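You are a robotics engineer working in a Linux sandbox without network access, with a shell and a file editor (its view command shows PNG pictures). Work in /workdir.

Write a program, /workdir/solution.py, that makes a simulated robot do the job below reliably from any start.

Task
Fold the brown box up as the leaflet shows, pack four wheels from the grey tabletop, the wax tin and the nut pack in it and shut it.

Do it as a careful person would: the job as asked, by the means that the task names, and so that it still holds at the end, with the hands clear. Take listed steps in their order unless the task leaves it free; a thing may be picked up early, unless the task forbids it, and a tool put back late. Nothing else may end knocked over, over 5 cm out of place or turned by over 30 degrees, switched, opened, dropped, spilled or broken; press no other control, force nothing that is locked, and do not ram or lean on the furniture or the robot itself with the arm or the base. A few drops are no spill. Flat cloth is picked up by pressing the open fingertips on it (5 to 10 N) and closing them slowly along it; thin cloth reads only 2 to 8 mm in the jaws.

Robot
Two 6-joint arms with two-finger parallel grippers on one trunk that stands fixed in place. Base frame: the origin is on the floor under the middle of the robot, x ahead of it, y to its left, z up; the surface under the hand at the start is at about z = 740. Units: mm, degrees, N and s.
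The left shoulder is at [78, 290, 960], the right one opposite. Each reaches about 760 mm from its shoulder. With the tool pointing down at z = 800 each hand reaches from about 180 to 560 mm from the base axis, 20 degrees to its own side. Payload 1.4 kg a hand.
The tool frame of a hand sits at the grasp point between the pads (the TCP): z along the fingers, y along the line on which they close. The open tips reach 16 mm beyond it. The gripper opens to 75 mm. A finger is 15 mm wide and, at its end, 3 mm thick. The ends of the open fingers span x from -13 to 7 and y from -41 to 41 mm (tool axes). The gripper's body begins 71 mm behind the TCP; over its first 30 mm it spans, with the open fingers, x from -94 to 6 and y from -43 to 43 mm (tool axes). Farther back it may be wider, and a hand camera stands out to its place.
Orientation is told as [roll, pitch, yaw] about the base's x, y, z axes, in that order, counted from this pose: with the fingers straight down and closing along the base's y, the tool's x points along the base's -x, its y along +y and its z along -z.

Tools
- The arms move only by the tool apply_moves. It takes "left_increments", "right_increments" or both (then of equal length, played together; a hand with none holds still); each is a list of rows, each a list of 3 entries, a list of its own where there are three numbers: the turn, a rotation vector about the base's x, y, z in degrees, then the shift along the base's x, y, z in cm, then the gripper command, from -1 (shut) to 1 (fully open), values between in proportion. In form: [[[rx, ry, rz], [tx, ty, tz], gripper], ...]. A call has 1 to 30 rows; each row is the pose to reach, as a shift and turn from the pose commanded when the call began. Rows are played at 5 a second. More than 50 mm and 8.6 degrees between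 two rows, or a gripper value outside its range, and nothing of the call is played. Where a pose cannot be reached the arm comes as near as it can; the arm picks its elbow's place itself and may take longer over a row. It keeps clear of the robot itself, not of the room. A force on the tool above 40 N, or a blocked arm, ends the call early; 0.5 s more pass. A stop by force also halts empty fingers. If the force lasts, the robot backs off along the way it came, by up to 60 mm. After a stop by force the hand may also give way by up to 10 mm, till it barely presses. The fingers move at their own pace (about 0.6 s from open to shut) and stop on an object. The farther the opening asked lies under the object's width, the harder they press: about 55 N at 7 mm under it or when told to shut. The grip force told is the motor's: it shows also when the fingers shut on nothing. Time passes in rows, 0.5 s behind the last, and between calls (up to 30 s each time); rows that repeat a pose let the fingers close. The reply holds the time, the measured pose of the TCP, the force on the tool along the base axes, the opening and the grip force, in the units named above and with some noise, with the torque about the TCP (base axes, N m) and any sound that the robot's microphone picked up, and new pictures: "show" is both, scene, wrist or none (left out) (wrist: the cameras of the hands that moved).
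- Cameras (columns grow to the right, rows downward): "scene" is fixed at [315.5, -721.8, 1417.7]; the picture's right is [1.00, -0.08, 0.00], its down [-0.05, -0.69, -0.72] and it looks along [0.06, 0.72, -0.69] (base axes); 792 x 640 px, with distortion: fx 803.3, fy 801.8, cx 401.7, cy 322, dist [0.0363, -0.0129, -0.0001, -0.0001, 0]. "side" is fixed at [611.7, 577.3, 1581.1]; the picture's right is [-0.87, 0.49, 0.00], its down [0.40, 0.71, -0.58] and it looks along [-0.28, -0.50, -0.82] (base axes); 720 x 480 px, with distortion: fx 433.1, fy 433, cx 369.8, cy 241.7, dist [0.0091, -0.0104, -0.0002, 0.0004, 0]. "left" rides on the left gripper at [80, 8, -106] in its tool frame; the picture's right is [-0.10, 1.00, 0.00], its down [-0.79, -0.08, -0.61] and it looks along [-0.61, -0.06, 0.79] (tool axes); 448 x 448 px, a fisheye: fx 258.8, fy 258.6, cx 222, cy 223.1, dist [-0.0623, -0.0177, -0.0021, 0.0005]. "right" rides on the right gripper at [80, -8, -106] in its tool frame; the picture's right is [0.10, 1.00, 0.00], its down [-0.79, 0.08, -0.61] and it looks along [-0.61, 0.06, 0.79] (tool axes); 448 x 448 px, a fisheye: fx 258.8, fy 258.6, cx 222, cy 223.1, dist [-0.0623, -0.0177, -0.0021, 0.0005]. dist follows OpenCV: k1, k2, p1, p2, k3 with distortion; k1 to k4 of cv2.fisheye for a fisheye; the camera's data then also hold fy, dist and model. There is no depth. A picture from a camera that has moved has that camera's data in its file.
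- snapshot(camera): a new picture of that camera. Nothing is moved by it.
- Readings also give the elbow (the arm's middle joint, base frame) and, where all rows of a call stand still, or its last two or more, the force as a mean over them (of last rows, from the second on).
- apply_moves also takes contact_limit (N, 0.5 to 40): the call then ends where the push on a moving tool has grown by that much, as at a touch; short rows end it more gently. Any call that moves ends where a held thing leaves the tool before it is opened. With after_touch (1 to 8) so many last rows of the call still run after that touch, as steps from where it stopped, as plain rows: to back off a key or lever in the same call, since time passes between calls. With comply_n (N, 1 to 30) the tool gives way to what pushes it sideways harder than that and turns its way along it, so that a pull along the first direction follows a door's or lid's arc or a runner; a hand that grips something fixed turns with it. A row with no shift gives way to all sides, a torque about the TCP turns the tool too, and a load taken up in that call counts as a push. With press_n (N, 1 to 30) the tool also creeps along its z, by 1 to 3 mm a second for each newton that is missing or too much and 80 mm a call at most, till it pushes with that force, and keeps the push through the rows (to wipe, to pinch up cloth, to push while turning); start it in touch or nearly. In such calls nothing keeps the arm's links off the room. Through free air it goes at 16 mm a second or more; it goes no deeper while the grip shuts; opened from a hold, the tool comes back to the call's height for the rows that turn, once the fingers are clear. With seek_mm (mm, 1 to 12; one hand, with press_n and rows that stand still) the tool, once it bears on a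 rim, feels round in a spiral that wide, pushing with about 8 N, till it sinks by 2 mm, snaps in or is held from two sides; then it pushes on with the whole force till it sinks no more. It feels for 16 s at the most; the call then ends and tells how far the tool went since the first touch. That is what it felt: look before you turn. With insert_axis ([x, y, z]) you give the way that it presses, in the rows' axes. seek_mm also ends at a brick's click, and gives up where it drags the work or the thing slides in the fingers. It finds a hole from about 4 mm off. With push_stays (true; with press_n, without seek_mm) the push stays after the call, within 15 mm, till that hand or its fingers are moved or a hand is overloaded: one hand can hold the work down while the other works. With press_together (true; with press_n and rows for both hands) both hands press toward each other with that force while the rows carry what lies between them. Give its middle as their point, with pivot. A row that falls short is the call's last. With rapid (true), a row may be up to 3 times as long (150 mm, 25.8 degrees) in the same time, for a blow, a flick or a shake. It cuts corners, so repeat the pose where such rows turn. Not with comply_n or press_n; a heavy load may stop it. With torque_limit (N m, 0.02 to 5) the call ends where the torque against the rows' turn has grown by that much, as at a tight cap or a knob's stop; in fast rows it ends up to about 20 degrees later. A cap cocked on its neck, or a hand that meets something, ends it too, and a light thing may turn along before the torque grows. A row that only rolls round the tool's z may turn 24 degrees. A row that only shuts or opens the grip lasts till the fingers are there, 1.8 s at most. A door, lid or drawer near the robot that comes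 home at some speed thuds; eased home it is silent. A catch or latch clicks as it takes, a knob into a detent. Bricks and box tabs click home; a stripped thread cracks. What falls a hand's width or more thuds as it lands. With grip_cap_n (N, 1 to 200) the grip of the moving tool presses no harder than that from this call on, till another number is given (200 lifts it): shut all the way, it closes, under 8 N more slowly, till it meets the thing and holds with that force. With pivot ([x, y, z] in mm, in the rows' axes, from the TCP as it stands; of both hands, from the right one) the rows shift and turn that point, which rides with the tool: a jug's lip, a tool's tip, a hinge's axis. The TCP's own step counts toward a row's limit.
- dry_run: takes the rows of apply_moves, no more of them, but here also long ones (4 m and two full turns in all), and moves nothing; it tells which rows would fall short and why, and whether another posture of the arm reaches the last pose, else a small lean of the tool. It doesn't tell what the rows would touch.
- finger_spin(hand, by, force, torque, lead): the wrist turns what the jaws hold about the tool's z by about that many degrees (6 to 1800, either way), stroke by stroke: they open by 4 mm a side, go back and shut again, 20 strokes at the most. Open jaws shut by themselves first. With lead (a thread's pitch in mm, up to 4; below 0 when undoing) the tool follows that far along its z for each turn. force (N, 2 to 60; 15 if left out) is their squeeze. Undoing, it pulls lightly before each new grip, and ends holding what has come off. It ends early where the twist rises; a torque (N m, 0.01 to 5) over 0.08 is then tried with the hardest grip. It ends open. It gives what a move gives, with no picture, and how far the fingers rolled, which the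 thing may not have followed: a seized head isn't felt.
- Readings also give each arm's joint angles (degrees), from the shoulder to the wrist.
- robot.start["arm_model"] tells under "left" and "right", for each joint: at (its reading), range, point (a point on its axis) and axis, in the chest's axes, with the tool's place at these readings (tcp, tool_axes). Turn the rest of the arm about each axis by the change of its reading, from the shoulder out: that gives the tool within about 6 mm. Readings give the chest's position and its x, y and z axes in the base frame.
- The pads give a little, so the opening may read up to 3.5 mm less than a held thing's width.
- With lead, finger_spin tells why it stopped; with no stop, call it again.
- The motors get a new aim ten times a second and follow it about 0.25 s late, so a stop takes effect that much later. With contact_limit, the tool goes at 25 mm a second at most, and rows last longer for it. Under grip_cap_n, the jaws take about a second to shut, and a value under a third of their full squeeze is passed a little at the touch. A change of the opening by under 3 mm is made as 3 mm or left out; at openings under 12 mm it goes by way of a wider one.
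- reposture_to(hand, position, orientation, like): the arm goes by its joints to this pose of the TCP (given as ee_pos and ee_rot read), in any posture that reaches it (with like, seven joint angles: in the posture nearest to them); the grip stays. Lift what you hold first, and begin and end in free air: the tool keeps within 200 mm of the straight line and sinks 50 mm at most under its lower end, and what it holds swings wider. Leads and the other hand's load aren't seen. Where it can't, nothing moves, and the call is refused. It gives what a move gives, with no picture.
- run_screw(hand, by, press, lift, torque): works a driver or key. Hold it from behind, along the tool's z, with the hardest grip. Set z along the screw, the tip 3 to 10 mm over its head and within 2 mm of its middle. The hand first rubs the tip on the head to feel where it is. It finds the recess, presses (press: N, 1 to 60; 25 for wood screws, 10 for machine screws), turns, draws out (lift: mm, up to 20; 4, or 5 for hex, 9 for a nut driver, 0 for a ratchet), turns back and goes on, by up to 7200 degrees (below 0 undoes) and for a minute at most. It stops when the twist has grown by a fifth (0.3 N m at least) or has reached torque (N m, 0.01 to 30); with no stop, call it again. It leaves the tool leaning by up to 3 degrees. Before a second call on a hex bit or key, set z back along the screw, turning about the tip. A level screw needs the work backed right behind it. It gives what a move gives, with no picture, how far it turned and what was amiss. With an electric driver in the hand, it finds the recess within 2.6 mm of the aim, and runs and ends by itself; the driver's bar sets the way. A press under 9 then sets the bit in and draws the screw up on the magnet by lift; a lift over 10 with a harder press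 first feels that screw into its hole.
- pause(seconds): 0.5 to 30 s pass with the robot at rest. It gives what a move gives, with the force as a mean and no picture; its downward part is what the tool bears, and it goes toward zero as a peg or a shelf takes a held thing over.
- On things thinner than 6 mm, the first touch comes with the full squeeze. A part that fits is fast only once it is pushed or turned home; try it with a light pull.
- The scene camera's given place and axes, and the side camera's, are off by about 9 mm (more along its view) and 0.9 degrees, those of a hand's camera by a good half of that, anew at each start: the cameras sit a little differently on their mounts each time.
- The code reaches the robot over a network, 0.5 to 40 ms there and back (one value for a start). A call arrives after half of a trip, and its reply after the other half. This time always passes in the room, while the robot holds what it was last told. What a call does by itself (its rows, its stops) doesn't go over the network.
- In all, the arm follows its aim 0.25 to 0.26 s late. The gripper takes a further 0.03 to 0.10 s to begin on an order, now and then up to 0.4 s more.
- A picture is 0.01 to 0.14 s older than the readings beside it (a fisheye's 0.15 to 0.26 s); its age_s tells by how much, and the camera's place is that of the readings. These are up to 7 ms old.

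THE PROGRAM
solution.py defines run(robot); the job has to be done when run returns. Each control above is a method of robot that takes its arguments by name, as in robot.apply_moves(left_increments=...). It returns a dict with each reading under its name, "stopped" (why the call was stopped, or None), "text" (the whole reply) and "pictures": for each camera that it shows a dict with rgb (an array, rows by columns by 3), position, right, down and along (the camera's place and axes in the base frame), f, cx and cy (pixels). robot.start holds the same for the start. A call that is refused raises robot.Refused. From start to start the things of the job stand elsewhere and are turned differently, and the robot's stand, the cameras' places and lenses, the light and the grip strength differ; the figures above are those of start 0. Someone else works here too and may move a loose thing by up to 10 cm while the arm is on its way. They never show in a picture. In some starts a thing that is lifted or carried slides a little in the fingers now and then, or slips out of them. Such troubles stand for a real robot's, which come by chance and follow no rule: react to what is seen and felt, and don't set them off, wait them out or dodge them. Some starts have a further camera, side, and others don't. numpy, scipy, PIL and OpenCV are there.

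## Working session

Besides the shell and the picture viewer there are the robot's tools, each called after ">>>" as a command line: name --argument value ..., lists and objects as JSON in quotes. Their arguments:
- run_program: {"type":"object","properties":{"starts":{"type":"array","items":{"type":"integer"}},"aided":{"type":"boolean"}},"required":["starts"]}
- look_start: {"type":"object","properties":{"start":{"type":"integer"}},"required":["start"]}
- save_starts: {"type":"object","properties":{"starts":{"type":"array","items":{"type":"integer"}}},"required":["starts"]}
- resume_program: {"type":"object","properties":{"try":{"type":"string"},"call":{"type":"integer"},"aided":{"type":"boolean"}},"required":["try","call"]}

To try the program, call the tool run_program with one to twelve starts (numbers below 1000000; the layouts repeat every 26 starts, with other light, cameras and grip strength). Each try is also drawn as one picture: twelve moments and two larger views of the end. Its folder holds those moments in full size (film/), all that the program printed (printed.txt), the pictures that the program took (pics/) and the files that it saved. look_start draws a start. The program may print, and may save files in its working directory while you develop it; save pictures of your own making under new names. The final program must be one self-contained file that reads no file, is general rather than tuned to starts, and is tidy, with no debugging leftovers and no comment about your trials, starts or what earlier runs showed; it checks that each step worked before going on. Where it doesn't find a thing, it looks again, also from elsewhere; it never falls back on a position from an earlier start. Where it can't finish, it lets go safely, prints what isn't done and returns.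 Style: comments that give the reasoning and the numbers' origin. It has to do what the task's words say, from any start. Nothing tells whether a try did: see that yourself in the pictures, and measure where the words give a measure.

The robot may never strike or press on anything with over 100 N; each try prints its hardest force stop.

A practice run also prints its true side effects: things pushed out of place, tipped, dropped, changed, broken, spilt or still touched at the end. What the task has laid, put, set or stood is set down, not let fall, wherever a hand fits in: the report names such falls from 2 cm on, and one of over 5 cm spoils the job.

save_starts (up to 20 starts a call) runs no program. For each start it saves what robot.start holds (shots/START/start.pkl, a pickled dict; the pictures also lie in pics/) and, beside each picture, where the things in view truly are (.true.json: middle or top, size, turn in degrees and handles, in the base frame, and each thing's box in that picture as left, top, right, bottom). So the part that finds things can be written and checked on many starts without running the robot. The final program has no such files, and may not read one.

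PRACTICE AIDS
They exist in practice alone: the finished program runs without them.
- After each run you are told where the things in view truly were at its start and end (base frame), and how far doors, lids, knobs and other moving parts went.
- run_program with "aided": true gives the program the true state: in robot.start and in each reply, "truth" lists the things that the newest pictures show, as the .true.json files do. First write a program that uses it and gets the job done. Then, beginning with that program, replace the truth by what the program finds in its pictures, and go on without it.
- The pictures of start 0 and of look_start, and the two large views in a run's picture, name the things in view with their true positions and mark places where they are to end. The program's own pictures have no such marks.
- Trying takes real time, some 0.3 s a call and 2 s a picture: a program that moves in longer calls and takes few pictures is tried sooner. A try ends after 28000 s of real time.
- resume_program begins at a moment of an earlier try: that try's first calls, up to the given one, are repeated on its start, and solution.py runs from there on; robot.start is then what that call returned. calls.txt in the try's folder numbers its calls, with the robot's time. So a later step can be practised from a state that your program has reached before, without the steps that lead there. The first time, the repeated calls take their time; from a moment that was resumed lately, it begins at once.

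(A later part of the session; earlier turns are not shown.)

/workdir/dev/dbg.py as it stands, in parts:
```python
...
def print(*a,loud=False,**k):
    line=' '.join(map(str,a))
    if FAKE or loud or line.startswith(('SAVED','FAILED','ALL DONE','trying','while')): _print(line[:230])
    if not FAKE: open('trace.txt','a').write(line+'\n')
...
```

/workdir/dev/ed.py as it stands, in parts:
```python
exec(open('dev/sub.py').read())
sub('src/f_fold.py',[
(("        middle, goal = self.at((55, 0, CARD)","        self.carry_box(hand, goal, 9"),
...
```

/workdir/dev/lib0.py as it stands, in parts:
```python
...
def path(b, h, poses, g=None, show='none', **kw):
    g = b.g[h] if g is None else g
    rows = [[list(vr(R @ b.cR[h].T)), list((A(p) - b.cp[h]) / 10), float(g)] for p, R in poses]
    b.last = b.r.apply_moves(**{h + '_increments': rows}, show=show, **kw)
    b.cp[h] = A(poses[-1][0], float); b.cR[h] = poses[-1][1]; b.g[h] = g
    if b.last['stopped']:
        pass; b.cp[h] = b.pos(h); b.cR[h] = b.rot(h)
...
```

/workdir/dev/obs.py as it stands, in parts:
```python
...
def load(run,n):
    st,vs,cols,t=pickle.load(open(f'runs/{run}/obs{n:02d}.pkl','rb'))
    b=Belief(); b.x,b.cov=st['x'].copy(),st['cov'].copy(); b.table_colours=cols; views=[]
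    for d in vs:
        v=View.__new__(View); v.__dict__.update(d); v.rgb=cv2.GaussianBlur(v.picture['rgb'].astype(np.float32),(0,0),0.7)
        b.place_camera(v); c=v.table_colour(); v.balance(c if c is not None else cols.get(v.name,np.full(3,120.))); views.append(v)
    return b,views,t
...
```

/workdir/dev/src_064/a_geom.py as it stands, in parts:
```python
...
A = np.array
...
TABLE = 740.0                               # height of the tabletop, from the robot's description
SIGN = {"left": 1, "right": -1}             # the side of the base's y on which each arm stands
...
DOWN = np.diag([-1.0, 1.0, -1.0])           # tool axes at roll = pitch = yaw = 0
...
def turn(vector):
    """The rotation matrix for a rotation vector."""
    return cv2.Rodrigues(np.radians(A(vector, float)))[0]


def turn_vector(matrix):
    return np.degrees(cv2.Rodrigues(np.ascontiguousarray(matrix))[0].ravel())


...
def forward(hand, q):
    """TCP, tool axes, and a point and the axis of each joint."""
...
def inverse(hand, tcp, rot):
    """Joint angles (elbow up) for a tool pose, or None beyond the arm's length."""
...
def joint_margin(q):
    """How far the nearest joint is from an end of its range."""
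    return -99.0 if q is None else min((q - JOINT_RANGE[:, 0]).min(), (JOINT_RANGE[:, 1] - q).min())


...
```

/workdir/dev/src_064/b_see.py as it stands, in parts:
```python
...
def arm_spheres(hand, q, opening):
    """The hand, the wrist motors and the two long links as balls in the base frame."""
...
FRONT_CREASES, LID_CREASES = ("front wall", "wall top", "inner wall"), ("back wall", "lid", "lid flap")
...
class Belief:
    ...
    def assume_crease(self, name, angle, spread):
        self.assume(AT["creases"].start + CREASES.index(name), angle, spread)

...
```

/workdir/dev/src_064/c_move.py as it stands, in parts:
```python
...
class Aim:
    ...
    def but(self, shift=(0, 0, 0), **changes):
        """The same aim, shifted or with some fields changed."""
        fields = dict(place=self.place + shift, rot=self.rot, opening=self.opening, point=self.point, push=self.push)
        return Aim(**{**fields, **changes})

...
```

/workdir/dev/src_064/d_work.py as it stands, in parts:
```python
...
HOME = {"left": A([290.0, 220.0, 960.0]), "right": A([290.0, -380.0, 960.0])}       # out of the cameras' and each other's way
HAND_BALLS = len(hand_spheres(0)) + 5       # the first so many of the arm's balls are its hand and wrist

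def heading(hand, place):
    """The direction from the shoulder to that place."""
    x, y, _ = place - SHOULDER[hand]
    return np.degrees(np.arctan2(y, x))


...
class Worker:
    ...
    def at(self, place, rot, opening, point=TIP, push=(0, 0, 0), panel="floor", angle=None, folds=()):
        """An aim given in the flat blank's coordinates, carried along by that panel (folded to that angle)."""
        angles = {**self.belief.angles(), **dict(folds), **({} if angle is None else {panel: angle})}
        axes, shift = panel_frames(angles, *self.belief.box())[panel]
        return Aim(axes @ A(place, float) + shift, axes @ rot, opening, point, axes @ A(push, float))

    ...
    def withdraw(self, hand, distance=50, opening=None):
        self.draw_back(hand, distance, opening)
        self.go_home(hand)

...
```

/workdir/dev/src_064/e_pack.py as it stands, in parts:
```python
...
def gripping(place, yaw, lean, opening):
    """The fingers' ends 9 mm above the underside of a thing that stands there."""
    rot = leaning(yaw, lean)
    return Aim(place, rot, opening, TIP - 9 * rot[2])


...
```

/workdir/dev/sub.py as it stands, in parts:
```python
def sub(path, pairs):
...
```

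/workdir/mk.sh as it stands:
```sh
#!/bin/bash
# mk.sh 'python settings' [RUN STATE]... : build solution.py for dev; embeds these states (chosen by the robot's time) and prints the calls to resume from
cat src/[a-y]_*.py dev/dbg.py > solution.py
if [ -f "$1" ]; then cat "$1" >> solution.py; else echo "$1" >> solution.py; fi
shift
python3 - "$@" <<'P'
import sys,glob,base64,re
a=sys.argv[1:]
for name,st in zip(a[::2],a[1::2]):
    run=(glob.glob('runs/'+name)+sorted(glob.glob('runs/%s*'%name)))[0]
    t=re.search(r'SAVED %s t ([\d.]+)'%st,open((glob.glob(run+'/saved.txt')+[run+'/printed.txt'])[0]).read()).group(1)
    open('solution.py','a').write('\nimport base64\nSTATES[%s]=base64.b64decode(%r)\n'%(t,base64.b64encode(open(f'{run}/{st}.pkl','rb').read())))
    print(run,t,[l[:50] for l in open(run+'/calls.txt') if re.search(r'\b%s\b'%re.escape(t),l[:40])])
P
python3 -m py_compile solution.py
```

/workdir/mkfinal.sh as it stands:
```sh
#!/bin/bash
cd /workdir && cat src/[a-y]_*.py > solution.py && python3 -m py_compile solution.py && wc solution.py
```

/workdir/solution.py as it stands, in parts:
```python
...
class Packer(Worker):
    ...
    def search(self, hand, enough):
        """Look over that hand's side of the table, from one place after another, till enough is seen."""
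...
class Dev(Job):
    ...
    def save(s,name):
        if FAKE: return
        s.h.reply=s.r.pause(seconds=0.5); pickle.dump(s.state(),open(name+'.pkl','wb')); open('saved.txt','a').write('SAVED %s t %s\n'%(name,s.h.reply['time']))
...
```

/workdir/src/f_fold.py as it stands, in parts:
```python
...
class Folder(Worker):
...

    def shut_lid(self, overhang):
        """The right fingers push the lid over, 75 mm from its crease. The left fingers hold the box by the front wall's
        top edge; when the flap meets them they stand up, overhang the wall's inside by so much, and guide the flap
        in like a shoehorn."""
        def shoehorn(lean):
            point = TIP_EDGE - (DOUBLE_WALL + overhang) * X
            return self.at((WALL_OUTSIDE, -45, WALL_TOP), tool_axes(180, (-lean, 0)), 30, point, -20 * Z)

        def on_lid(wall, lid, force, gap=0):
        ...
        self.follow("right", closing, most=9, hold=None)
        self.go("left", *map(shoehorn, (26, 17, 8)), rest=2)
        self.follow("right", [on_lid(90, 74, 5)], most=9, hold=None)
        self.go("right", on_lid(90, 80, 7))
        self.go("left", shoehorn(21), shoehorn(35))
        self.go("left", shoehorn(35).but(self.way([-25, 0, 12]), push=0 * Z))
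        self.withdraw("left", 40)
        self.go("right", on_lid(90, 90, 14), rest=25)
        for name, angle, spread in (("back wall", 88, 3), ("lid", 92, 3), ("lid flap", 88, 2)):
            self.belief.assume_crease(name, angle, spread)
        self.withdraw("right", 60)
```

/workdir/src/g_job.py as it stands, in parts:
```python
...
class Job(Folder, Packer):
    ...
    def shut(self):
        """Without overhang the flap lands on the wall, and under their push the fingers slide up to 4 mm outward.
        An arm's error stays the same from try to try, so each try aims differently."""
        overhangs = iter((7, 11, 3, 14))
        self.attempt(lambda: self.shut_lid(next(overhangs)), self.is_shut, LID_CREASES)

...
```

```bash
cd /workdir; grep -v "^  [0-9]* look_at\|^  [0-9]* observe\|^  [0-9]* run" runs/069*/trace.txt | sed 's/shut_lid://' | cut -c1-140 | tail -30
```

```text
box=424,-21,741,-116,0 sR=89 L=43 fl=72 T=84 wR=90 wL=90 F=89 I=96 B=49
left 0.6934306569343066 [-0.4 -0.2  0.5 -0.2  0.4  3.3] [ 424.   -21.  -116.2]
right 0.8823529411764706 [-2.5  0.7 -0.4  3.5 -1.9 -6. ] [ 423.   -20.9 -116.6]
  1 OBS 423,-21,-117 -> 422,-21,-116 err [-2.3 -0.3 -0.4] 66% B=51/49 L=42/43 fl=72/72
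overhang 7
  2 1893 l -83,-45,65 d 1,-2,2 F 0,0,1 w30 box=424,-21,741,-116,0 T=84 feR=90 I=96 F=89 sR=89 feL=90 beR=89 wR=90
  3 1893 l -83,-45,49 d 1,-1,1 F -0,-0,2 w30 box=424,-21,741,-116,0 T=84 feR=90 I=96 F=89 sR=89 feL=90 beR=89 sL=89
  4 1893 l -83,-45,52 d -1,-2,-6 F -0,1,16 w30 box=424,-21,741,-116,0 T=84 feR=90 I=96 F=89 sR=89 feL=90 beR=89 sL=89
  5 1896 r 126,55,116 d 0,0,1 F 1,-1,2 w0 box=424,-21,741,-116,0 T=84 feR=90 L=43 wL=90 I=96 F=90 fl=72 sR=89 B=50
  6 1897 r 33,55,108 d -1,-0,-3 F 4,-3,2 w0 box=424,-21,741,-116,0 T=84 feR=90 L=59 I=96 F=90 wL=90 fl=72 beL=89 B=83
  7 1900 r 27,55,103 d -3,-0,-6 F 4,-2,-0 w0 box=424,-21,741,-116,0 T=84 feR=90 L=64 I=96 F=90 wL=90 fl=72 beL=89 B=85
  8 1900 r 27,55,103 d -2,0,-4 F 4,-4,0 w0 box=424,-21,741,-116,0 T=84 feR=90 L=63 I=96 F=89 wL=90 fl=72 beL=89 B=85
  9 1900 r 20,55,94 d 2,-1,0 F 5,-3,1 w0 box=424,-21,741,-116,0 T=84 feR=90 L=65 I=96 F=90 wL=90 fl=72 sL=89 B=85
  10 1900 r 15,55,87 d 3,-1,0 F 5,-3,1 w0 box=424,-21,741,-116,0 T=84 fl=72 feR=90 L=70 I=96 F=90 wL=90 sL=89 B=86
  11 1901 l -83,-45,53 d 1,-3,-5 F -0,2,16 w30 box=424,-21,741,-116,0 T=84 feR=90 L=69 fl=93 I=96 F=89 wL=90 sL=89 B=85
  12 1902 r 10,55,73 d 3,1,7 F 4,1,7 w0 box=424,-21,741,-116,0 T=84 fl=107 feR=90 L=69 I=96 F=89 wL=90 sL=89 B=90
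  13 1902 r 10,55,73 d 1,1,-6 F 3,-1,5 w0 box=424,-21,741,-116,0 fl=110 T=84 feR=90 L=80 I=95 wL=90 F=89 sL=89 B=89
  14 1902 r 10,55,73 d 0,1,-5 F 1,3,5 w0 box=424,-21,741,-116,0 fl=110 T=84 feR=90 L=80 I=95 wL=90 F=89 sL=89 B=89
  15 1903 r 8,55,66 d 4,1,-2 F 5,-3,7 w0 box=424,-21,741,-116,0 fl=108 T=84 feR=90 L=84 I=95 wL=90 F=89 sL=89 B=87
  16 1904 l -83,-45,53 d -6,-2,-10 F 0,-0,18 w30 box=424,-21,741,-116,0 T=84 feR=90 L=92 fl=88 F=90 I=95 wL=90 sL=89 B=87
  17 1905 l -108,-45,65 d -1,-4,-7 F 1,-1,-1 w30 box=424,-21,741,-116,0 L=92 T=84 wL=90 feR=90 sL=89 F=89 fl=88 I=95 B=87
  18 1906 l -131,-45,98 d -1,-2,-1 F 1,1,-2 w30 box=424,-21,741,-116,0 L=92 wL=90 sL=89 beL=90 T=84 B=87 fl=87 I=95
  19 1906 l -157,-225,220 d 1,3,2 F -1,4,2 w75 box=424,-21,741,-116,0 L=92 wL=90 sL=89 beL=90 B=87 fl=87 T=84 I=95
  20 1907 r 6,55,53 d 7,0,-9 F 1,-1,13 w0 box=424,-21,741,-116,0 L=95 wL=90 sL=90 beL=90 B=88 T=84 fl=85 I=95
  21 1910 r 31,60,107 d 1,-1,-0 F -0,-1,-2 w0 box=424,-21,741,-116,0 L=95 wL=90 beL=90 sL=90 B=88 T=84 fl=85 I=95
  22 1910 r 380,42,220 d 2,-2,1 F -1,4,1 w75 box=424,-21,741,-116,0 feR=90 sR=90 wR=90 T=84 F=89 I=95 fl=85 L=95 B=87
  23 OBS 422,-21,-116 -> 423,-22,-116 err [-1.1 -0.7 -0.4] 96% B=87/88 L=91/95 fl=88/85
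overhang 7 shut True
```

```bash
cd /workdir; python3 - <<'EOF'
import sys; sys.path.insert(0,'dev')
from sub import sub
sub('src/f_fold.py',[
('''        for name, angle, spread in (("back wall", 88, 3), ("lid", 92, 3), ("lid flap", 88, 2)):
            self.belief.assume_crease(name, angle, spread)
        self.withdraw("right", 60)
''','''        self.assume_lid(88, 92, 88)
        self.withdraw("right", 60)
        self.assume_lid(52, 45, 72)     # till a look shows it shut, the hands keep clear of a lid that has sprung open
'''),
('''    def shut_lid(self, overhang):''','''    def assume_lid(self, *angles):
        for name, angle in zip(LID_CREASES, angles):
            self.belief.assume_crease(name, angle, 4)

    def shut_lid(self, overhang):'''),
])
EOF
(cat dev/t_shut.py; echo 'OVER=(14,)') > dev/tmp.py; ./mk.sh dev/tmp.py
```

```text
(no output)
```

>>> resume_program --try "066_start1060" --call 593 --aided true

```text
start 1060: the program ran to its end; ended at 1444 s after 44 calls; force stops 0; side effects: none; picture: runs/070_start1060/film.png
truly, at the start (base frame, mm): brown box middle [399.0, -23.0, 741.0], turned -107.0 degrees; wheel middle [542.0, 283.0, 754.0], turned -27.0 degrees; brown box inside top [401.0, -23.0, 743.0], turned -107.0 degrees; wheel middle [550.0, 170.0, 754.0], turned -78.0 degrees; wheel middle [374.0, 299.0, 754.0], turned -40.0 degrees; wheel middle [442.0, 192.0, 754.0], turned -123.0 degrees; wax tin middle [620.0, -297.0, 753.0], turned -27.0 degrees; nut pack middle [481.0, -293.0, 751.0], turned 40.0 degrees; brown box right front ear middle [257.0, -122.0, 741.0], turned to -0.0 degrees (shut 90.0, open 0.0); brown box front wall middle [297.0, 8.0, 741.0], turned to -0.0 degrees (shut 90.0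, open 0.0); brown box wall top middle [271.0, 16.0, 741.0], turned to -0.0 degrees (shut 90.0, open 0.0); brown box inner wall middle [244.0, 24.0, 741.0], turned to -0.0 degrees (shut 90.0, open 0.0); brown box right side middle [360.0, -153.0, 741.0], turned to 0.0 degrees (shut 90.0, open 0.0); brown box right back ear middle [461.0, -183.0, 741.0], turned to 0.0 degrees (shut 90.0, open 0.0); brown box left front ear middle [336.0, 139.0, 741.0], turned to -0.0 degrees (shut 90.0, open 0.0); brown box back wall middle [501.0, -53.0, 741.0], turned to -0.0 degrees (shut 90.0, open 0.0)
truly, at the end (base frame, mm): brown box middle [425.0, -17.0, 741.0], turned 152.0 degrees; brown box inside top [424.0, -19.0, 743.0], turned 152.0 degrees; brown box right front ear middle [388.0, 90.0, 766.0], turned to 89.6 degrees (shut 90.0, open 0.0); brown box right side middle [326.0, 34.0, 766.0], turned to 89.7 degrees (shut 90.0, open 0.0); brown box right lid wing middle [328.0, 28.0, 768.0], turned to 90.4 degrees (shut 90.0, open 0.0); brown box wall top middle [461.0, 52.0, 791.0], turned to 86.5 degrees (shut 90.0, open 0.0); brown box front wall middle [462.0, 55.0, 766.0], turned to 89.4 degrees (shut 90.0, open 0.0); brown box inner wall middle [459.0, 49.0, 767.0], turned to 92.7 degrees (shut 90.0, open 0.0); brown box lid flap middle [457.0, 45.0, 764.0], turned to 84.8 degrees (shut 90.0, open 0.0); brown box lid middle [421.0, -23.0, 787.0], turned to 94.9 degrees (shut 90.0, open 0.0); brown box back wall middle [387.0, -91.0, 766.0], turned to 87.6 degrees (shut 90.0, open 0.0); brown box left lid wing middle [517.0, -71.0, 768.0], turned to 89.9 degrees (shut 90.0, open 0.0); brown box left side middle [524.0, -69.0, 766.0], turned to 89.7 degrees (shut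 90.0, open 0.0)
truly, parts that move: brown box right front ear turns from 90 (shut) to 0 (open) degrees: -0 at the start, -0 to 89.6 on the way, 89.6 at the end; brown box front wall turns from 90 (shut) to 0 (open) degrees: -0 at the start, -0 to 89.5 on the way, 89.4 at the end; brown box wall top turns from 90 (shut) to 0 (open) degrees: -0 at the start, -0 to 86.6 on the way, 86.5 at the end; brown box inner wall turns from 90 (shut) to 0 (open) degrees: -0 at the start, -0 to 95.6 on the way, 92.7 at the end; brown box right side turns from 90 (shut) to 0 (open) degrees: 0 at the start, 0 to 89.7 on the way, 89.7 at the end; brown box right back ear turns from 90 (shut) to 0 (open) degrees: 0 at the start, 0 to 89.2 on the way, 89.2 at the end; brown box left front ear turns from 90 (shut) to 0 (open) degrees: -0 at the start, -0 to 89.6 on the way, 89.6 at the end; brown box back wall turns from 90 (shut) to 0 (open) degrees: -0 at the start, -0 to 90.7 on the way, 87.6 at the end
box=424,-21,741,-116,0 sR=89 L=43 fl=72 T=84 wR=90 wL=90 F=89 I=96 B=49
left 0.7007299270072993 [-0.5 -0.2  0.5 -0.2  0.4  3.3] [ 424.   -21.  -116.2]
right 0.8823529411764706 [-2.5  0.9 -0.5  3.6 -1.9 -6.1] [ 422.9  -21.  -116.5]
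overhang 14 shut True
```

```bash
cd /workdir; grep -v "^  [0-9]* look_at\|^  [0-9]* observe\|^  [0-9]* run" runs/070*/trace.txt | sed 's/shut_lid://; s/ \(feR\|feL\|beL\|beR\|sL\|sR\|wL\|wR\|F\|I\)=\(8[89]\|9[0-6]\)//g' | cut -c1-140 | tail -22
```

```text
  2 1897 l -83,-45,65 d 1,-1,-1 F 1,-3,2 w30 box=424,-21,741,-116,0 T=84
  3 1897 l -83,-45,49 d -0,-1,-1 F 0,-0,1 w30 box=424,-21,741,-116,0 T=84
  4 1897 l -83,-45,52 d -3,-3,-11 F 1,-1,15 w30 box=424,-21,741,-116,0 T=84
  5 1900 r 126,55,116 d 0,-0,-2 F 1,1,1 w0 box=424,-21,741,-116,0 T=84 L=43 fl=72 B=50
  6 1901 r 33,55,109 d -1,-0,-4 F 3,-1,3 w0 box=424,-21,741,-116,0 T=84 L=58 fl=72 B=83
  7 1904 r 27,55,103 d -2,-0,-7 F 4,-2,0 w0 box=424,-21,741,-116,0 T=84 L=64 fl=72 B=85
  8 1904 r 27,55,103 d -2,-0,-6 F 2,-2,-0 w0 box=424,-21,741,-116,0 T=84 L=64 fl=72 B=85
  9 1904 r 27,55,103 d -1,-1,-4 F 1,0,-1 w0 box=424,-21,741,-116,0 T=84 L=64 fl=72 B=85
  10 1904 r 20,55,94 d 4,-2,4 F 4,-3,0 w0 box=424,-21,741,-116,0 T=84 L=63 fl=72 B=85
  11 1904 r 15,55,87 d 3,-1,1 F 5,-5,3 w0 box=424,-21,741,-116,0 T=84 L=70 fl=72 B=86
  12 1905 l -83,-45,53 d -2,-4,-9 F -1,3,15 w30 box=424,-20,741,-116,0 T=85 L=68 fl=97 B=84
  13 1906 r 10,55,73 d 3,0,1 F 5,-4,6 w0 box=424,-20,741,-116,0 fl=112 T=85 L=75 B=87
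  14 1907 r 8,55,66 d 5,1,4 F 4,-1,11 w0 box=424,-20,741,-116,0 fl=113 T=85 L=78 B=86
  15 1908 l -83,-45,53 d -0,-4,-14 F 2,-2,17 w30 box=424,-20,741,-116,0 T=87 fl=123 L=83 B=86
  16 1909 l -108,-45,65 d -0,-5,-9 F 1,-1,-1 w30 box=425,-17,741,-117,0 L=89 T=86 fl=90 B=86
  17 1910 l -131,-45,98 d 0,-2,-0 F 0,-1,-2 w30 box=425,-17,741,-117,0 L=89 T=86 B=87 fl=90
  18 1910 l -158,-225,220 d 0,2,1 F -1,6,1 w75 box=425,-17,741,-117,0 L=89 B=87 fl=90 T=86
  19 1911 r 7,55,53 d 9,-0,-10 F 2,-1,12 w0 box=425,-17,741,-118,0 L=95 B=88 fl=85 T=86
  20 1913 r 31,60,107 d 2,-0,-1 F 0,-0,-2 w0 box=425,-17,741,-118,0 L=95 B=88 T=86 fl=85
  21 1913 r 380,41,220 d 2,-2,1 F 1,4,2 w75 box=425,-17,741,-118,0 T=86 fl=85 L=95 B=87
  22 OBS 422,-21,-116 -> 420,-19,-117 err [-4.8 -1.7  0.6] 97% B=90/88 L=88/95 fl=80/85
overhang 14 shut True
```

```bash
cd /workdir; sed -i 's/iter((7, 11, 3, 14))/iter((8, 12, 4, 14))/' src/g_job.py
grep -ln "dry_run" dev/*.py; grep -rh -m2 -A3 "dry\|would" runs/*/printed.txt | grep -v "trying\|while\|out of reach" | head -12 | cut -c1-400; python3 dev/mont.py 066_start1054 4 400 'film/0[4-9]*' 'film/1*'; tail -22 runs/066_start1054/calls.txt | head -3
```

```text
{'stopped': None, 'text': "right hand would fall short: row 1 (row 1: the arm would meet the robot's body; short by 71.0 mm and 11.0 degrees; another posture of the arm reaches the last pose)", 'right hand would fall short': "row 1 (row 1: the arm would meet the robot's body; short by 71.0 mm and 11.0 degrees; another posture of the arm reaches the last pose)", 'pictures': {}}
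every row is in reach
0 756 169.6875 right hand would fall short: row 1 (row 1: the arm would meet the robot's body; short by 7.0 mm and 1.0 degrees; no clear posture reaches the last pos
0 730 266.71875 right hand would fall short: row 1 (row 1: the arm would meet the robot's body; short by 9.0 mm and 1.0 degrees; no clear posture reaches the last pos
0 790 169.6875 right hand would fall short: row 1 (row 1: the arm would meet the robot's body; short by 6.0 mm and 1.0 degrees; no clear posture reaches the last pos
0 820 169.6875 right hand would fall short: row 1 (row 1: the arm would meet the robot's body; short by 6.0 mm and 1.0 degrees; no clear posture reaches the last pos
--
press:765 l 0,20,-1 d -8,67,132 F -0,-0,1 w0   left joints allow a turn about the tool's z of: [0.0, -70.0]
press:766 l 0,20,2 d -16,88,96 F 1,-1,3 w0   left joints allow a turn about the tool's z of: [20.0, -70.0]
time: 48.5
--
time: 49.9
(1600, 500)
138 231.5 s apply_moves
139 232.2 s reposture_to
140 233.2 s apply_moves
```

View /workdir/dev/v.png

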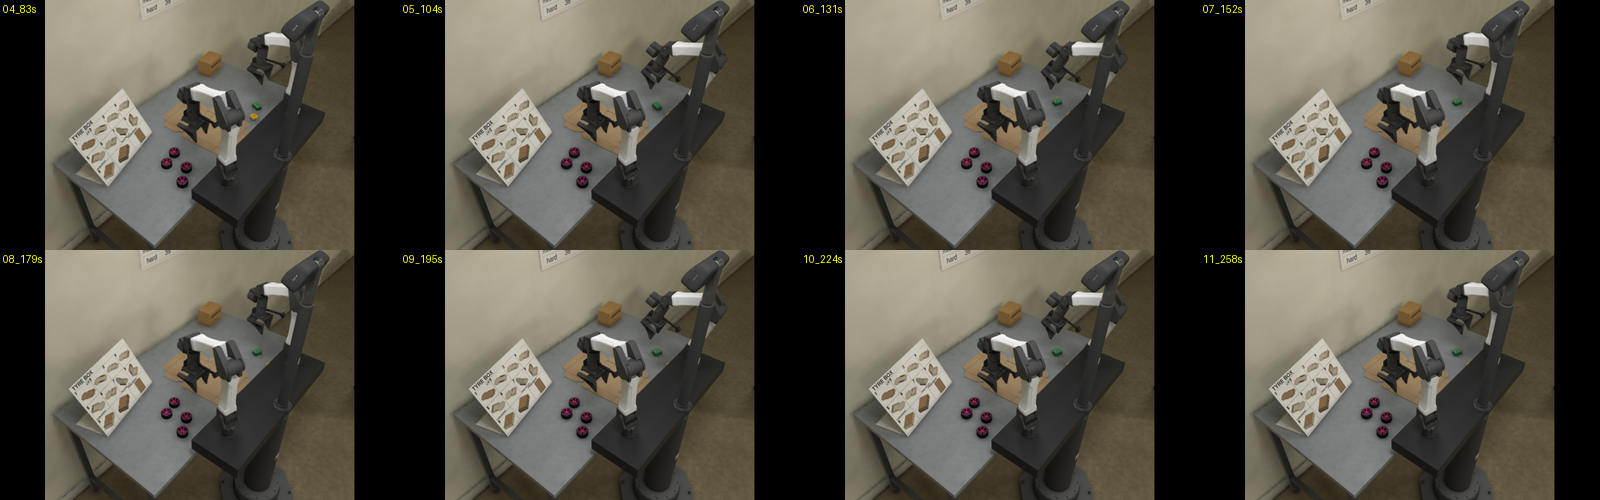

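```bash
cd /workdir; cat > dev/t_reach.py <<'EOF'
def run(robot):
    rng=np.random.default_rng(1); out=[]
    for hand,s in SIGN.items():
        robot.reposture_to(hand=hand,position=HOME[hand].tolist(),orientation=[0,0,0])
    for hand,s in SIGN.items():
        n=0
        while n<(300 if hand=='left' else 700):
            place=A([rng.uniform(160,270),s*rng.uniform(150,450),TABLE+rng.choice([0,0,35,70,70,110])])
            yaw,lean=rng.uniform(-180,180),rng.choice([-35,-25,-16,-8,0,10,20])
            g=gripping(place,yaw,lean,75); q=inverse(hand,g.tcp,g.rot)
            if joint_margin(q)<3: continue
            x,_,z,r=arm_spheres(hand,q,75)[:HAND_BALLS].T
            if (np.maximum(x-163,z-850)-r).min()<-5: continue
            out_=turn(heading(hand,place)*Z)@X*0.5+0.5*X
            v=g.but(110*out_+30*Z); qv=inverse(hand,v.tcp,v.rot)
            if joint_margin(qv)<0: continue
            q0=inverse(hand,HOME[hand],DOWN)
            poses=[forward(hand,q0+(qv-q0)*f)[:2] for f in (0.33,0.66,1)]+[(g.tcp,g.rot)]
            rows=[[turn_vector(R@DOWN.T).tolist(),((p-HOME[hand])/10).tolist(),1] for p,R in poses]
            try: t=robot.dry_run(**{hand+'_increments':rows})['text']
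            except robot.Refused as e: t='REFUSED '+str(e)
            out.append((hand,place,yaw,lean,q,v.tcp,t)); n+=1
    pickle.dump(out,open('reach.pkl','wb'))
EOF
./mk.sh dev/t_reach.py
```

```text
(no output)
```

>>> run_program --starts '[0]' --aided true

```text
start 0: the program ran to its end; ended at 5 s after 1002 calls; force stops 0; side effects: none; picture: runs/071_start0/film.png
truly, at the start (base frame, mm): brown box middle [312.0, -48.0, 741.0], turned -90.0 degrees; wheel middle [309.0, 181.0, 754.0], turned -95.0 degrees; brown box inside top [314.0, -48.0, 743.0], turned -90.0 degrees; wheel middle [390.0, 189.0, 754.0], turned -74.0 degrees; wheel middle [267.0, 294.0, 754.0], turned -56.0 degrees; wheel middle [378.0, 307.0, 754.0], turned -37.0 degrees; wax tin middle [334.0, -263.0, 753.0], turned 174.0 degrees; nut pack middle [447.0, -338.0, 751.0], turned -146.0 degrees; brown box back wall middle [419.0, -48.0, 741.0], turned to -0.0 degrees (shut 90.0, open 0.0); brown box right side middle [312.0, -184.0, 741.0], turned to 0.0 degrees (shut 90.0, open 0.0); brown box front wall middle [206.0, -47.0, 741.0], turned to -0.0 degrees (shut 90.0, open 0.0); brown box right back ear middle [418.0, -184.0, 741.0], turned to 0.0 degrees (shut 90.0, open 0.0); brown box wall top middle [178.0, -47.0, 741.0], turned to -0.0 degrees (shut 90.0, open 0.0); brown box right front ear middle [205.0, -183.0, 741.0], turned to -0.0 degrees (shut 90.0, open 0.0); brown box left side middle [313.0, 89.0, 741.0], turned to 0.0 degrees (shut 90.0, open 0.0); brown box inner wall middle [151.0, -47.0, 741.0], turned to -0.0 degrees (shut 90.0, open 0.0)
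truly, at the end (base frame, mm): brown box middle [312.0, -48.0, 741.0], turned -90.0 degrees; wheel middle [309.0, 181.0, 754.0], turned -95.0 degrees; brown box inside top [314.0, -48.0, 743.0], turned -90.0 degrees; wheel middle [390.0, 189.0, 754.0], turned -74.0 degrees; wheel middle [267.0, 294.0, 754.0], turned -56.0 degrees; wheel middle [378.0, 307.0, 754.0], turned -37.0 degrees; wax tin middle [334.0, -263.0, 753.0], turned 174.0 degrees; nut pack middle [447.0, -338.0, 751.0], turned -146.0 degrees; brown box left side middle [313.0, 89.0, 741.0], turned to 0.0 degrees (shut 90.0, open 0.0); brown box left front ear middle [205.0, 89.0, 741.0], turned to -0.0 degrees (shut 90.0, open 0.0); brown box left back ear middle [418.0, 88.0, 741.0], turned to 0.0 degrees (shut 90.0, open 0.0); brown box right side middle [312.0, -184.0, 741.0], turned to 0.0 degrees (shut 90.0, open 0.0); brown box right front ear middle [205.0, -183.0, 741.0], turned to -0.0 degrees (shut 90.0, open 0.0); brown box right back ear middle [418.0, -184.0, 741.0], turned to 0.0 degrees (shut 90.0, open 0.0); brown box left lid wing middle [523.0, 78.0, 741.0], turned to 0.0 degrees (shut 90.0, open 0.0); brown box front wall middle [206.0, -47.0, 741.0], turned to -0.0 degrees (shut 90.0, open 0.0)
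truly, parts that move: brown box back wall turns from 90 (shut) to 0 (open) degrees: -0 at the start, -0 to -0 on the way, -0 at the end; brown box right side turns from 90 (shut) to 0 (open) degrees: 0 at the start, 0 to 0 on the way, 0 at the end; brown box front wall turns from 90 (shut) to 0 (open) degrees: -0 at the start, -0 to -0 on the way, -0 at the end; brown box right back ear turns from 90 (shut) to 0 (open) degrees: 0 at the start, 0 to 0 on the way, 0 at the end; brown box wall top turns from 90 (shut) to 0 (open) degrees: -0 at the start, -0 to -0 on the way, -0 at the end; brown box right front ear turns from 90 (shut) to 0 (open) degrees: -0 at the start, -0 to -0 on the way, -0 at the end; brown box left side turns from 90 (shut) to 0 (open) degrees: 0 at the start, 0 to 0 on the way, 0 at the end; brown box inner wall turns from 90 (shut) to 0 (open) degrees: -0 at the start, -0 to -0 on the way, -0 at the end
```

```bash
cd /workdir; ./mkfinal.sh; python3 - <<'EOF'
import pickle,re,collections,glob
d=pickle.load(open(glob.glob('runs/071*/reach.pkl')[0],'rb'))
c=collections.Counter(re.sub(r'\d+\.\d+','N',t[-1]) for t in d)
for k,v in c.most_common(14): print(v,k[:260])
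EOF
```

```text
  1975  13526 106740 solution.py
848 every row is in reach
36 right hand would fall short: row 4 (row 4: the arm would meet the robot's body; short by N mm and N degrees; no clear posture reaches the last pose from here; it does with the tool turned by [-N, N, -N] degrees about the base axes)
36 right hand would fall short: row 4 (row 4: the arm would meet the robot's body; short by N mm and N degrees; no clear posture reaches the last pose from here; it does with the tool turned by [-N, N, N] degrees about the base axes)
19 right hand would fall short: row 4 (row 4: the arm would meet the robot's body; short by N mm and N degrees; no clear posture reaches the last pose from here; it does with the tool turned by [N, N, N] degrees about the base axes)
15 left hand would fall short: row 4 (row 4: the arm would meet the robot's body; short by N mm and N degrees; no clear posture reaches the last pose from here; it does with the tool turned by [-N, N, -N] degrees about the base axes)
12 right hand would fall short: row 4 (row 4: the arm would meet the robot's body; short by N mm and N degrees; no clear posture reaches the last pose from here; it does with the tool turned by [N, N, -N] degrees about the base axes)
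11 left hand would fall short: row 4 (row 4: the arm would meet the robot's body; short by N mm and N degrees; no clear posture reaches the last pose from here; it does with the tool turned by [-N, N, N] degrees about the base axes)
9 right hand would fall short: row 4 (row 4: the arm would meet the robot's body; short by N mm and N degrees; no clear posture reaches the last pose from here)
4 left hand would fall short: row 4 (row 4: the arm would meet the robot's body; short by N mm and N degrees; no clear posture reaches the last pose from here; it does with the tool turned by [N, N, N] degrees about the base axes)
4 left hand would fall short: row 4 (row 4: the arm would meet the robot's body; short by N mm and N degrees; no clear posture reaches the last pose from here; it does with the tool turned by [N, N, -N] degrees about the base axes)
2 left hand would fall short: row 4 (row 4: the arm would meet the robot's body; short by N mm and N degrees; no clear posture reaches the last pose from here; it does with the tool turned by [-N, -N, -N] degrees about the base axes)
2 left hand would fall short: row 4 (row 4: the arm would meet the robot's body; short by N mm and N degrees; no clear posture reaches the last pose from here)
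1 left hand would fall short: row 4 (row 4: the arm would meet the robot's body; short by N mm and N degrees; no clear posture reaches the last pose from here; it does with the tool turned by [-N, -N, N] degrees about the base axes)
1 right hand would fall short: row 4 (row 4: the arm would meet the robot's body; short by N mm and N degrees; no clear posture reaches the last pose from here; it does with the tool turned by [-N, -N, N] degrees about the base axes)
```

```bash
cd /workdir; cat > dev/reach_fit.py <<'EOF'
import pickle,re,glob,sys
sys.path.insert(0,'/workdir')
from solution import *
import matplotlib; matplotlib.use('Agg'); import matplotlib.pyplot as plt
d=pickle.load(open(glob.glob('runs/071*/reach.pkl')[0],'rb'))
R=[]
for hand,place,yaw,lean,q,v,t in d:
    b=arm_spheres(hand,q,75); h=b[:HAND_BALLS]; x,y,z,r=h.T
    base=(np.maximum(x-163,z-850)-r); 
    col=np.hypot(x-60,y-300*SIGN[hand])-r
    pts=forward(hand,q)[2]
    up=np.linspace(pts[1],pts[2],20); ua=(cdist(h[:,:3],up)-r[:,None]).min(1)
    m=re.search(r'short by ([\d.]+) mm',t)
    k=col.argmin()
    R.append((float(m.group(1)) if m else 0,base.min(),col.min(),ua.min(),z[k],k,base.argmin(),ua.argmin(),yaw,lean,place[0],place[1],place[2]))
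R=A(R); np.save('dev/reach.npy',R)
f,ax=plt.subplots(1,3,figsize=(16,6)); bad=R[:,0]>0
for a,(i,j,n) in zip(ax,((1,2,'base vs column'),(2,3,'column vs upper arm'),(2,4,'column vs z'))):
    a.scatter(R[~bad,i],R[~bad,j],s=6,c='g'); a.scatter(R[bad,i],R[bad,j],s=8+R[bad,0],c='r'); a.set_title(n); a.grid()
plt.tight_layout(); plt.savefig('dev/v.png',dpi=90)
EOF
python3 dev/reach_fit.py
```

```text
Traceback (most recent call last):
  File "/workdir/dev/reach_fit.py", line 4, in <module>
    import matplotlib; matplotlib.use('Agg'); import matplotlib.pyplot as plt
    ^^^^^^^^^^^^^^^^^
ModuleNotFoundError: No module named 'matplotlib'
```

View /workdir/dev/v.png

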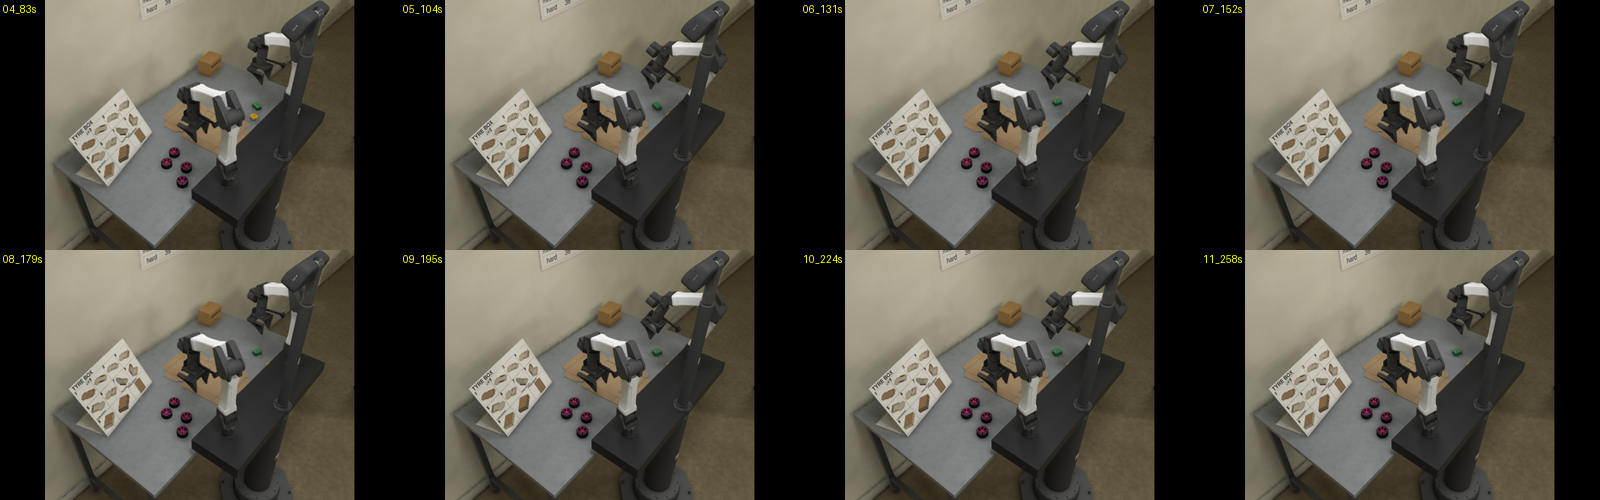

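```bash
cd /workdir; sed -i '/matplotlib/d; /^f,ax/,$d' dev/reach_fit.py; cat >> dev/reach_fit.py <<'EOF'
bad=R[:,0]>0
def table(i,j,ei,ej,m=None):
    m=np.ones(len(R),bool) if m is None else m
    print('      '+''.join('%8d'%e for e in ej[:-1]))
    for a,b in zip(ei,ei[1:]):
        print('%5d '%a+''.join('%8s'%('%d/%d'%((bad&k).sum(),k.sum()) if k.any() else '') for c,e in zip(ej,ej[1:]) for k in [m&(R[:,i]>=a)&(R[:,i]<b)&(R[:,j]>=c)&(R[:,j]<e)]))
print('rows base, cols column'); table(1,2,[-5,0,5,10,15,20,30,200],[-30,10,20,30,40,50,55,60,65,70,80,100,300])
print('base>12: rows z of the nearest ball, cols column'); table(4,2,[700,860,880,900,920,940,960,980,1000,1100],[-30,10,20,30,40,50,55,60,65,70,80,100,300],R[:,1]>12)
print('base>12: rows upper arm'); table(3,2,[-30,20,30,40,50,60,70,80,300],[-30,10,20,30,40,50,55,60,65,70,80,100,300],R[:,1]>12)
EOF
python3 dev/reach_fit.py
```

```text
rows base, cols column
           -30      10      20      30      40      50      55      60      65      70      80     100
   -5    14/22                                                                                        
    0    12/38                                                                                        
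    5     3/44                                                                                        
   10     0/22                                                                                        
   15     1/47                                                                                        
   20     0/46                                                                                        
   30    0/160                                                                                        
base>12: rows z of the nearest ball, cols column
           -30      10      20      30      40      50      55      60      65      70      80     100
  700                                                                                                 
  860                                                                                                 
  880                                                                                                 
  900                                                                                                 
  920                                                                                                 
  940                                                                                                 
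  960    1/264                                                                                        
  980                                                                                                 
 1000                                                                                                 
base>12: rows upper arm
           -30      10      20      30      40      50      55      60      65      70      80     100
  -30                                                                                                 
   20                                                                                                 
   30                                                                                                 
   40                                                                                                 
   50                                                                                                 
   60                                                                                                 
   70                                                                                                 
   80                                                                                                 
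```

```bash
cd /workdir; sed -i 's/^HAND_BALLS = len(hand_spheres(0)) + 5 /HAND_BALLS = len(hand_spheres(0)) + 2 /' src/d_work.py; ./mkfinal.sh; python3 dev/reach_fit.py
```

```text
  1975  13526 106740 solution.py
rows base, cols column
           -30      10      20      30      40      50      55      60      65      70      80     100
   -5                      1/1     2/2     0/1     0/1     1/1     1/1     3/4     4/5     5/6   29/43
    0      1/1             2/2     0/1     4/4     1/1     1/1     1/1             4/6   11/18   20/59
    5      1/1     2/2     1/1     7/7     8/9     3/5     2/3     2/3     3/7    9/21    6/29    7/96
   10                                                      0/1                     0/8     0/8    0/63
   15                      1/1     2/2     3/3             0/1     0/2     0/1     0/2    0/10    0/79
   20                                      1/1     0/1                             0/5    0/16   0/107
   30                                      1/1     2/3             0/1     0/1     0/8    0/17   0/315
base>12: rows z of the nearest ball, cols column
           -30      10      20      30      40      50      55      60      65      70      80     100
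  700                                                                                            0/133
  860                                                                                             0/36
  880                                              0/1             0/1     0/1     0/4    0/11   0/116
  900                              1/1             0/1     0/2     0/2             0/4     0/8    0/52
  920                                      4/4     1/1                             0/2     0/7    0/76
  940                              1/1     1/1                                     0/5     0/7    0/46
  960                      1/1                     1/1                             0/4     0/5    0/45
  980                                                                      0/1             0/7    0/18
 1000                                                                                      0/2    0/19
base>12: rows upper arm
           -30      10      20      30      40      50      55      60      65      70      80     100
  -30                      1/1     1/1                                                                
   20                                                                                                 
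   30                              1/1     5/5     1/1                                                
   40                                              1/1                                                
   50                                              0/1     0/2     0/1     0/1     0/9                
   60                                              0/1             0/1             0/4    0/10     0/1
   70                                                              0/1     0/1     0/5    0/13     0/6
   80                                                                              0/1    0/24   0/534
```

```bash
cd /workdir; cat dev/fake.py | head -70; grep -n -A12 "^class Thing" src/b_see.py
```

```text
# kinematic stand-in: python3 dev/fake.py STARTS [first last] [-v]   (runs src on true layouts; reports tight clearances)
import sys,types,os,glob,json,pickle
sol=types.ModuleType('s'); exec(compile(open('solution.py').read(),'solution.py','exec'),sol.__dict__)
globals().update({k:v for k,v in sol.__dict__.items() if not k.startswith('__') and k!='print'}); sol.FAKE=True
class Fake:
    Refused=KeyError
    def __init__(s,st):
        s.c={h:read_pose(st,h) for h in SIGN}; s.w={h:75 for h in SIGN}; s.t=0; s.m={}; s.start=s.reply(); s.calls=0; s.d=None; s.seen=set()
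    def reply(s):
        r={'time':s.t,'stopped':None,'text':'','pictures':{}}
        for h,(p,R) in s.c.items():
            q=inverse(h,p,R)
            r.update({h+'_ee_pos':p,h+'_ee_rot':Rotation.from_matrix(R@DOWN.T).as_euler('xyz',degrees=True),h+'_opening':max(s.w[h],2),h+'_ft_force':[0,0,0],h+'_joint angles':np.insert(q if q is not None else np.zeros(6),2,0)})
        return r
    def pause(s,seconds): s.t+=seconds; return s.reply()
    def apply_moves(s,show=None,**kw):
        c0=dict(s.c); inc={h:kw[h+'_increments'] for h in SIGN if h+'_increments' in kw}; s.calls+=1
        f=sys._getframe(1); names=[]
        while f: names.append(f.f_code.co_name); f=f.f_back
        free='travel' in names; rim=rim_points(s.d.b.frames())
        for k in range(len(next(iter(inc.values())))):
            for h,rows in inc.items():
                r,t,g=rows[k]; s.c[h]=(c0[h][0]+10*A(t),turn(r)@c0[h][1]); s.w[h]=(g+1)*37.5
            s.t+=.2; B={}
            for h in SIGN:
                q=inverse(h,*s.c[h])
                if q is None: s.m['reach']=-99; continue
                B[h]=arm_spheres(h,q,s.w[h])
                if h in inc:
                    b=B[h]; n=HAND_BALLS
                    s.low('joint',min((q-JOINT_RANGE[:,0]).min(),(JOINT_RANGE[:,1]-q).min())); s.low('elbow',q[2]-20)
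                    s.low('body',(np.hypot(np.maximum(b[:n,0]-163,0),np.maximum(b[:n,2]-850,0))-b[:n,3]).min())
                    s.low('table',(b[b[:,3]>12,2]-b[b[:,3]>12,3]).min()-740)
                    s.low('easel',(np.maximum(np.interp(b[:,1],[30,130,400],[600,550,490])+.3*(b[:,2]-740)-b[:,0],30-b[:,1])-b[:,3]).min())
                    if free: s.low('box',(cdist(rim,b[:,:3])-b[:,3]).min())
                    if THINGS and s.d.stage not in(1,14): s.low('things',(cdist(np.vstack([t.rim() for t in THINGS]),b[:,:3])-b[:,3]).min())
            if len(B)==2: s.low('hands',(cdist(B['left'][:,:3],B['right'][:,:3])-B['left'][:,3:]-B['right'][:,3]).min())
        s.t+=.5; return {**s.reply(),'heard':'click' if 'lock_front_wall' in names else ''}
    def low(s,k,v): s.m[k]=min(s.m.get(k,1e9),v)
    def report(s,d,paths,f):
        lim=dict(joint=4,elbow=12,body=10,table=8,easel=0,hands=18,reach=0,box=3,things=8)
        bad={k:round(v) for k,v in s.m.items() if v<lim[k] or '-v' in sys.argv}
        if bad: print('    %s:%d'%(f.f_code.co_name,f.f_lineno),list(paths),bad)
        s.m={}
sol.Arm.force_for=lambda s,m:np.zeros(3)
sol.Worker.miss=lambda s,h:np.zeros(3)
sol.Hands.look=lambda s,names:[types.SimpleNamespace(name=n) for n in names]
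sol.Belief.fit=lambda s,v:[1]; sol.Belief.measure_fingertips=lambda s,v:1; sol.find_things=lambda *a:[]
def track(s,*a,**k):
    if k.get('distance',0)>200: s.x[POSE]=BOX
    return 1
sol.Belief.track=track
sol.Packer.sight=lambda s,v,base=0:list(THINGS)
def opening(s,h):
    L=sys._getframe(1).f_locals
    return L['thickness'] if 'thickness' in L else L['size'][1] if 'size' in L else 50
sol.Worker.opening=opening
pick=sol.Packer.pick
def mypick(s,thing,things,*a):
    g=s.plan_grip(thing,things,*a); r=pick(s,thing,things,*a); s.held=thing,r; s.txt='%s %s %s'%(thing.name,fmt(thing.place[:2]),fmt(g[:3])); return r
sol.Packer.pick=mypick; sd=sol.Packer.set_down
def mysd(s,hand,aim):
    t,(lean,tw)=s.held; yaw=np.degrees(np.arctan2(-aim.rot[0,1],aim.rot[1,1]))
    THINGS[[i for i,o in enumerate(THINGS) if o is t][0]]=Thing(t.name,aim.place,yaw-tw,1); print('  ',s.txt,'->',fmt(aim.place[:2]),'%.0f'%yaw); return sd(s,hand,aim)
sol.Packer.set_down=mysd
args=[a for a in sys.argv[1:] if a!='-v']
for start in eval(args[0]):
    T={}
    for f in glob.glob(f'shots/{start}/pics/*.true.json'):
        for t in json.load(open(f))['things']:
456:class Thing(NamedTuple):
457-    name: str
458-    place: np.ndarray   # the middle of its underside
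459-    yaw: float          # of its length
460-    doubt: float        # how far off the place may be
461-
462-    def rim(self):
463-        """Points round its upper edge."""
464-        length, width, height = KINDS[self.name].size
465-        ring = A([[cos(a), sin(a), 0] for a in range(0, 360, 15)])
466-        if length != width:
467-            ring /= np.abs(ring).max(1, keepdims=True)
468-        return self.place + height * Z + ring * [length / 2, width / 2, 0] @ turn(self.yaw * Z).T
```

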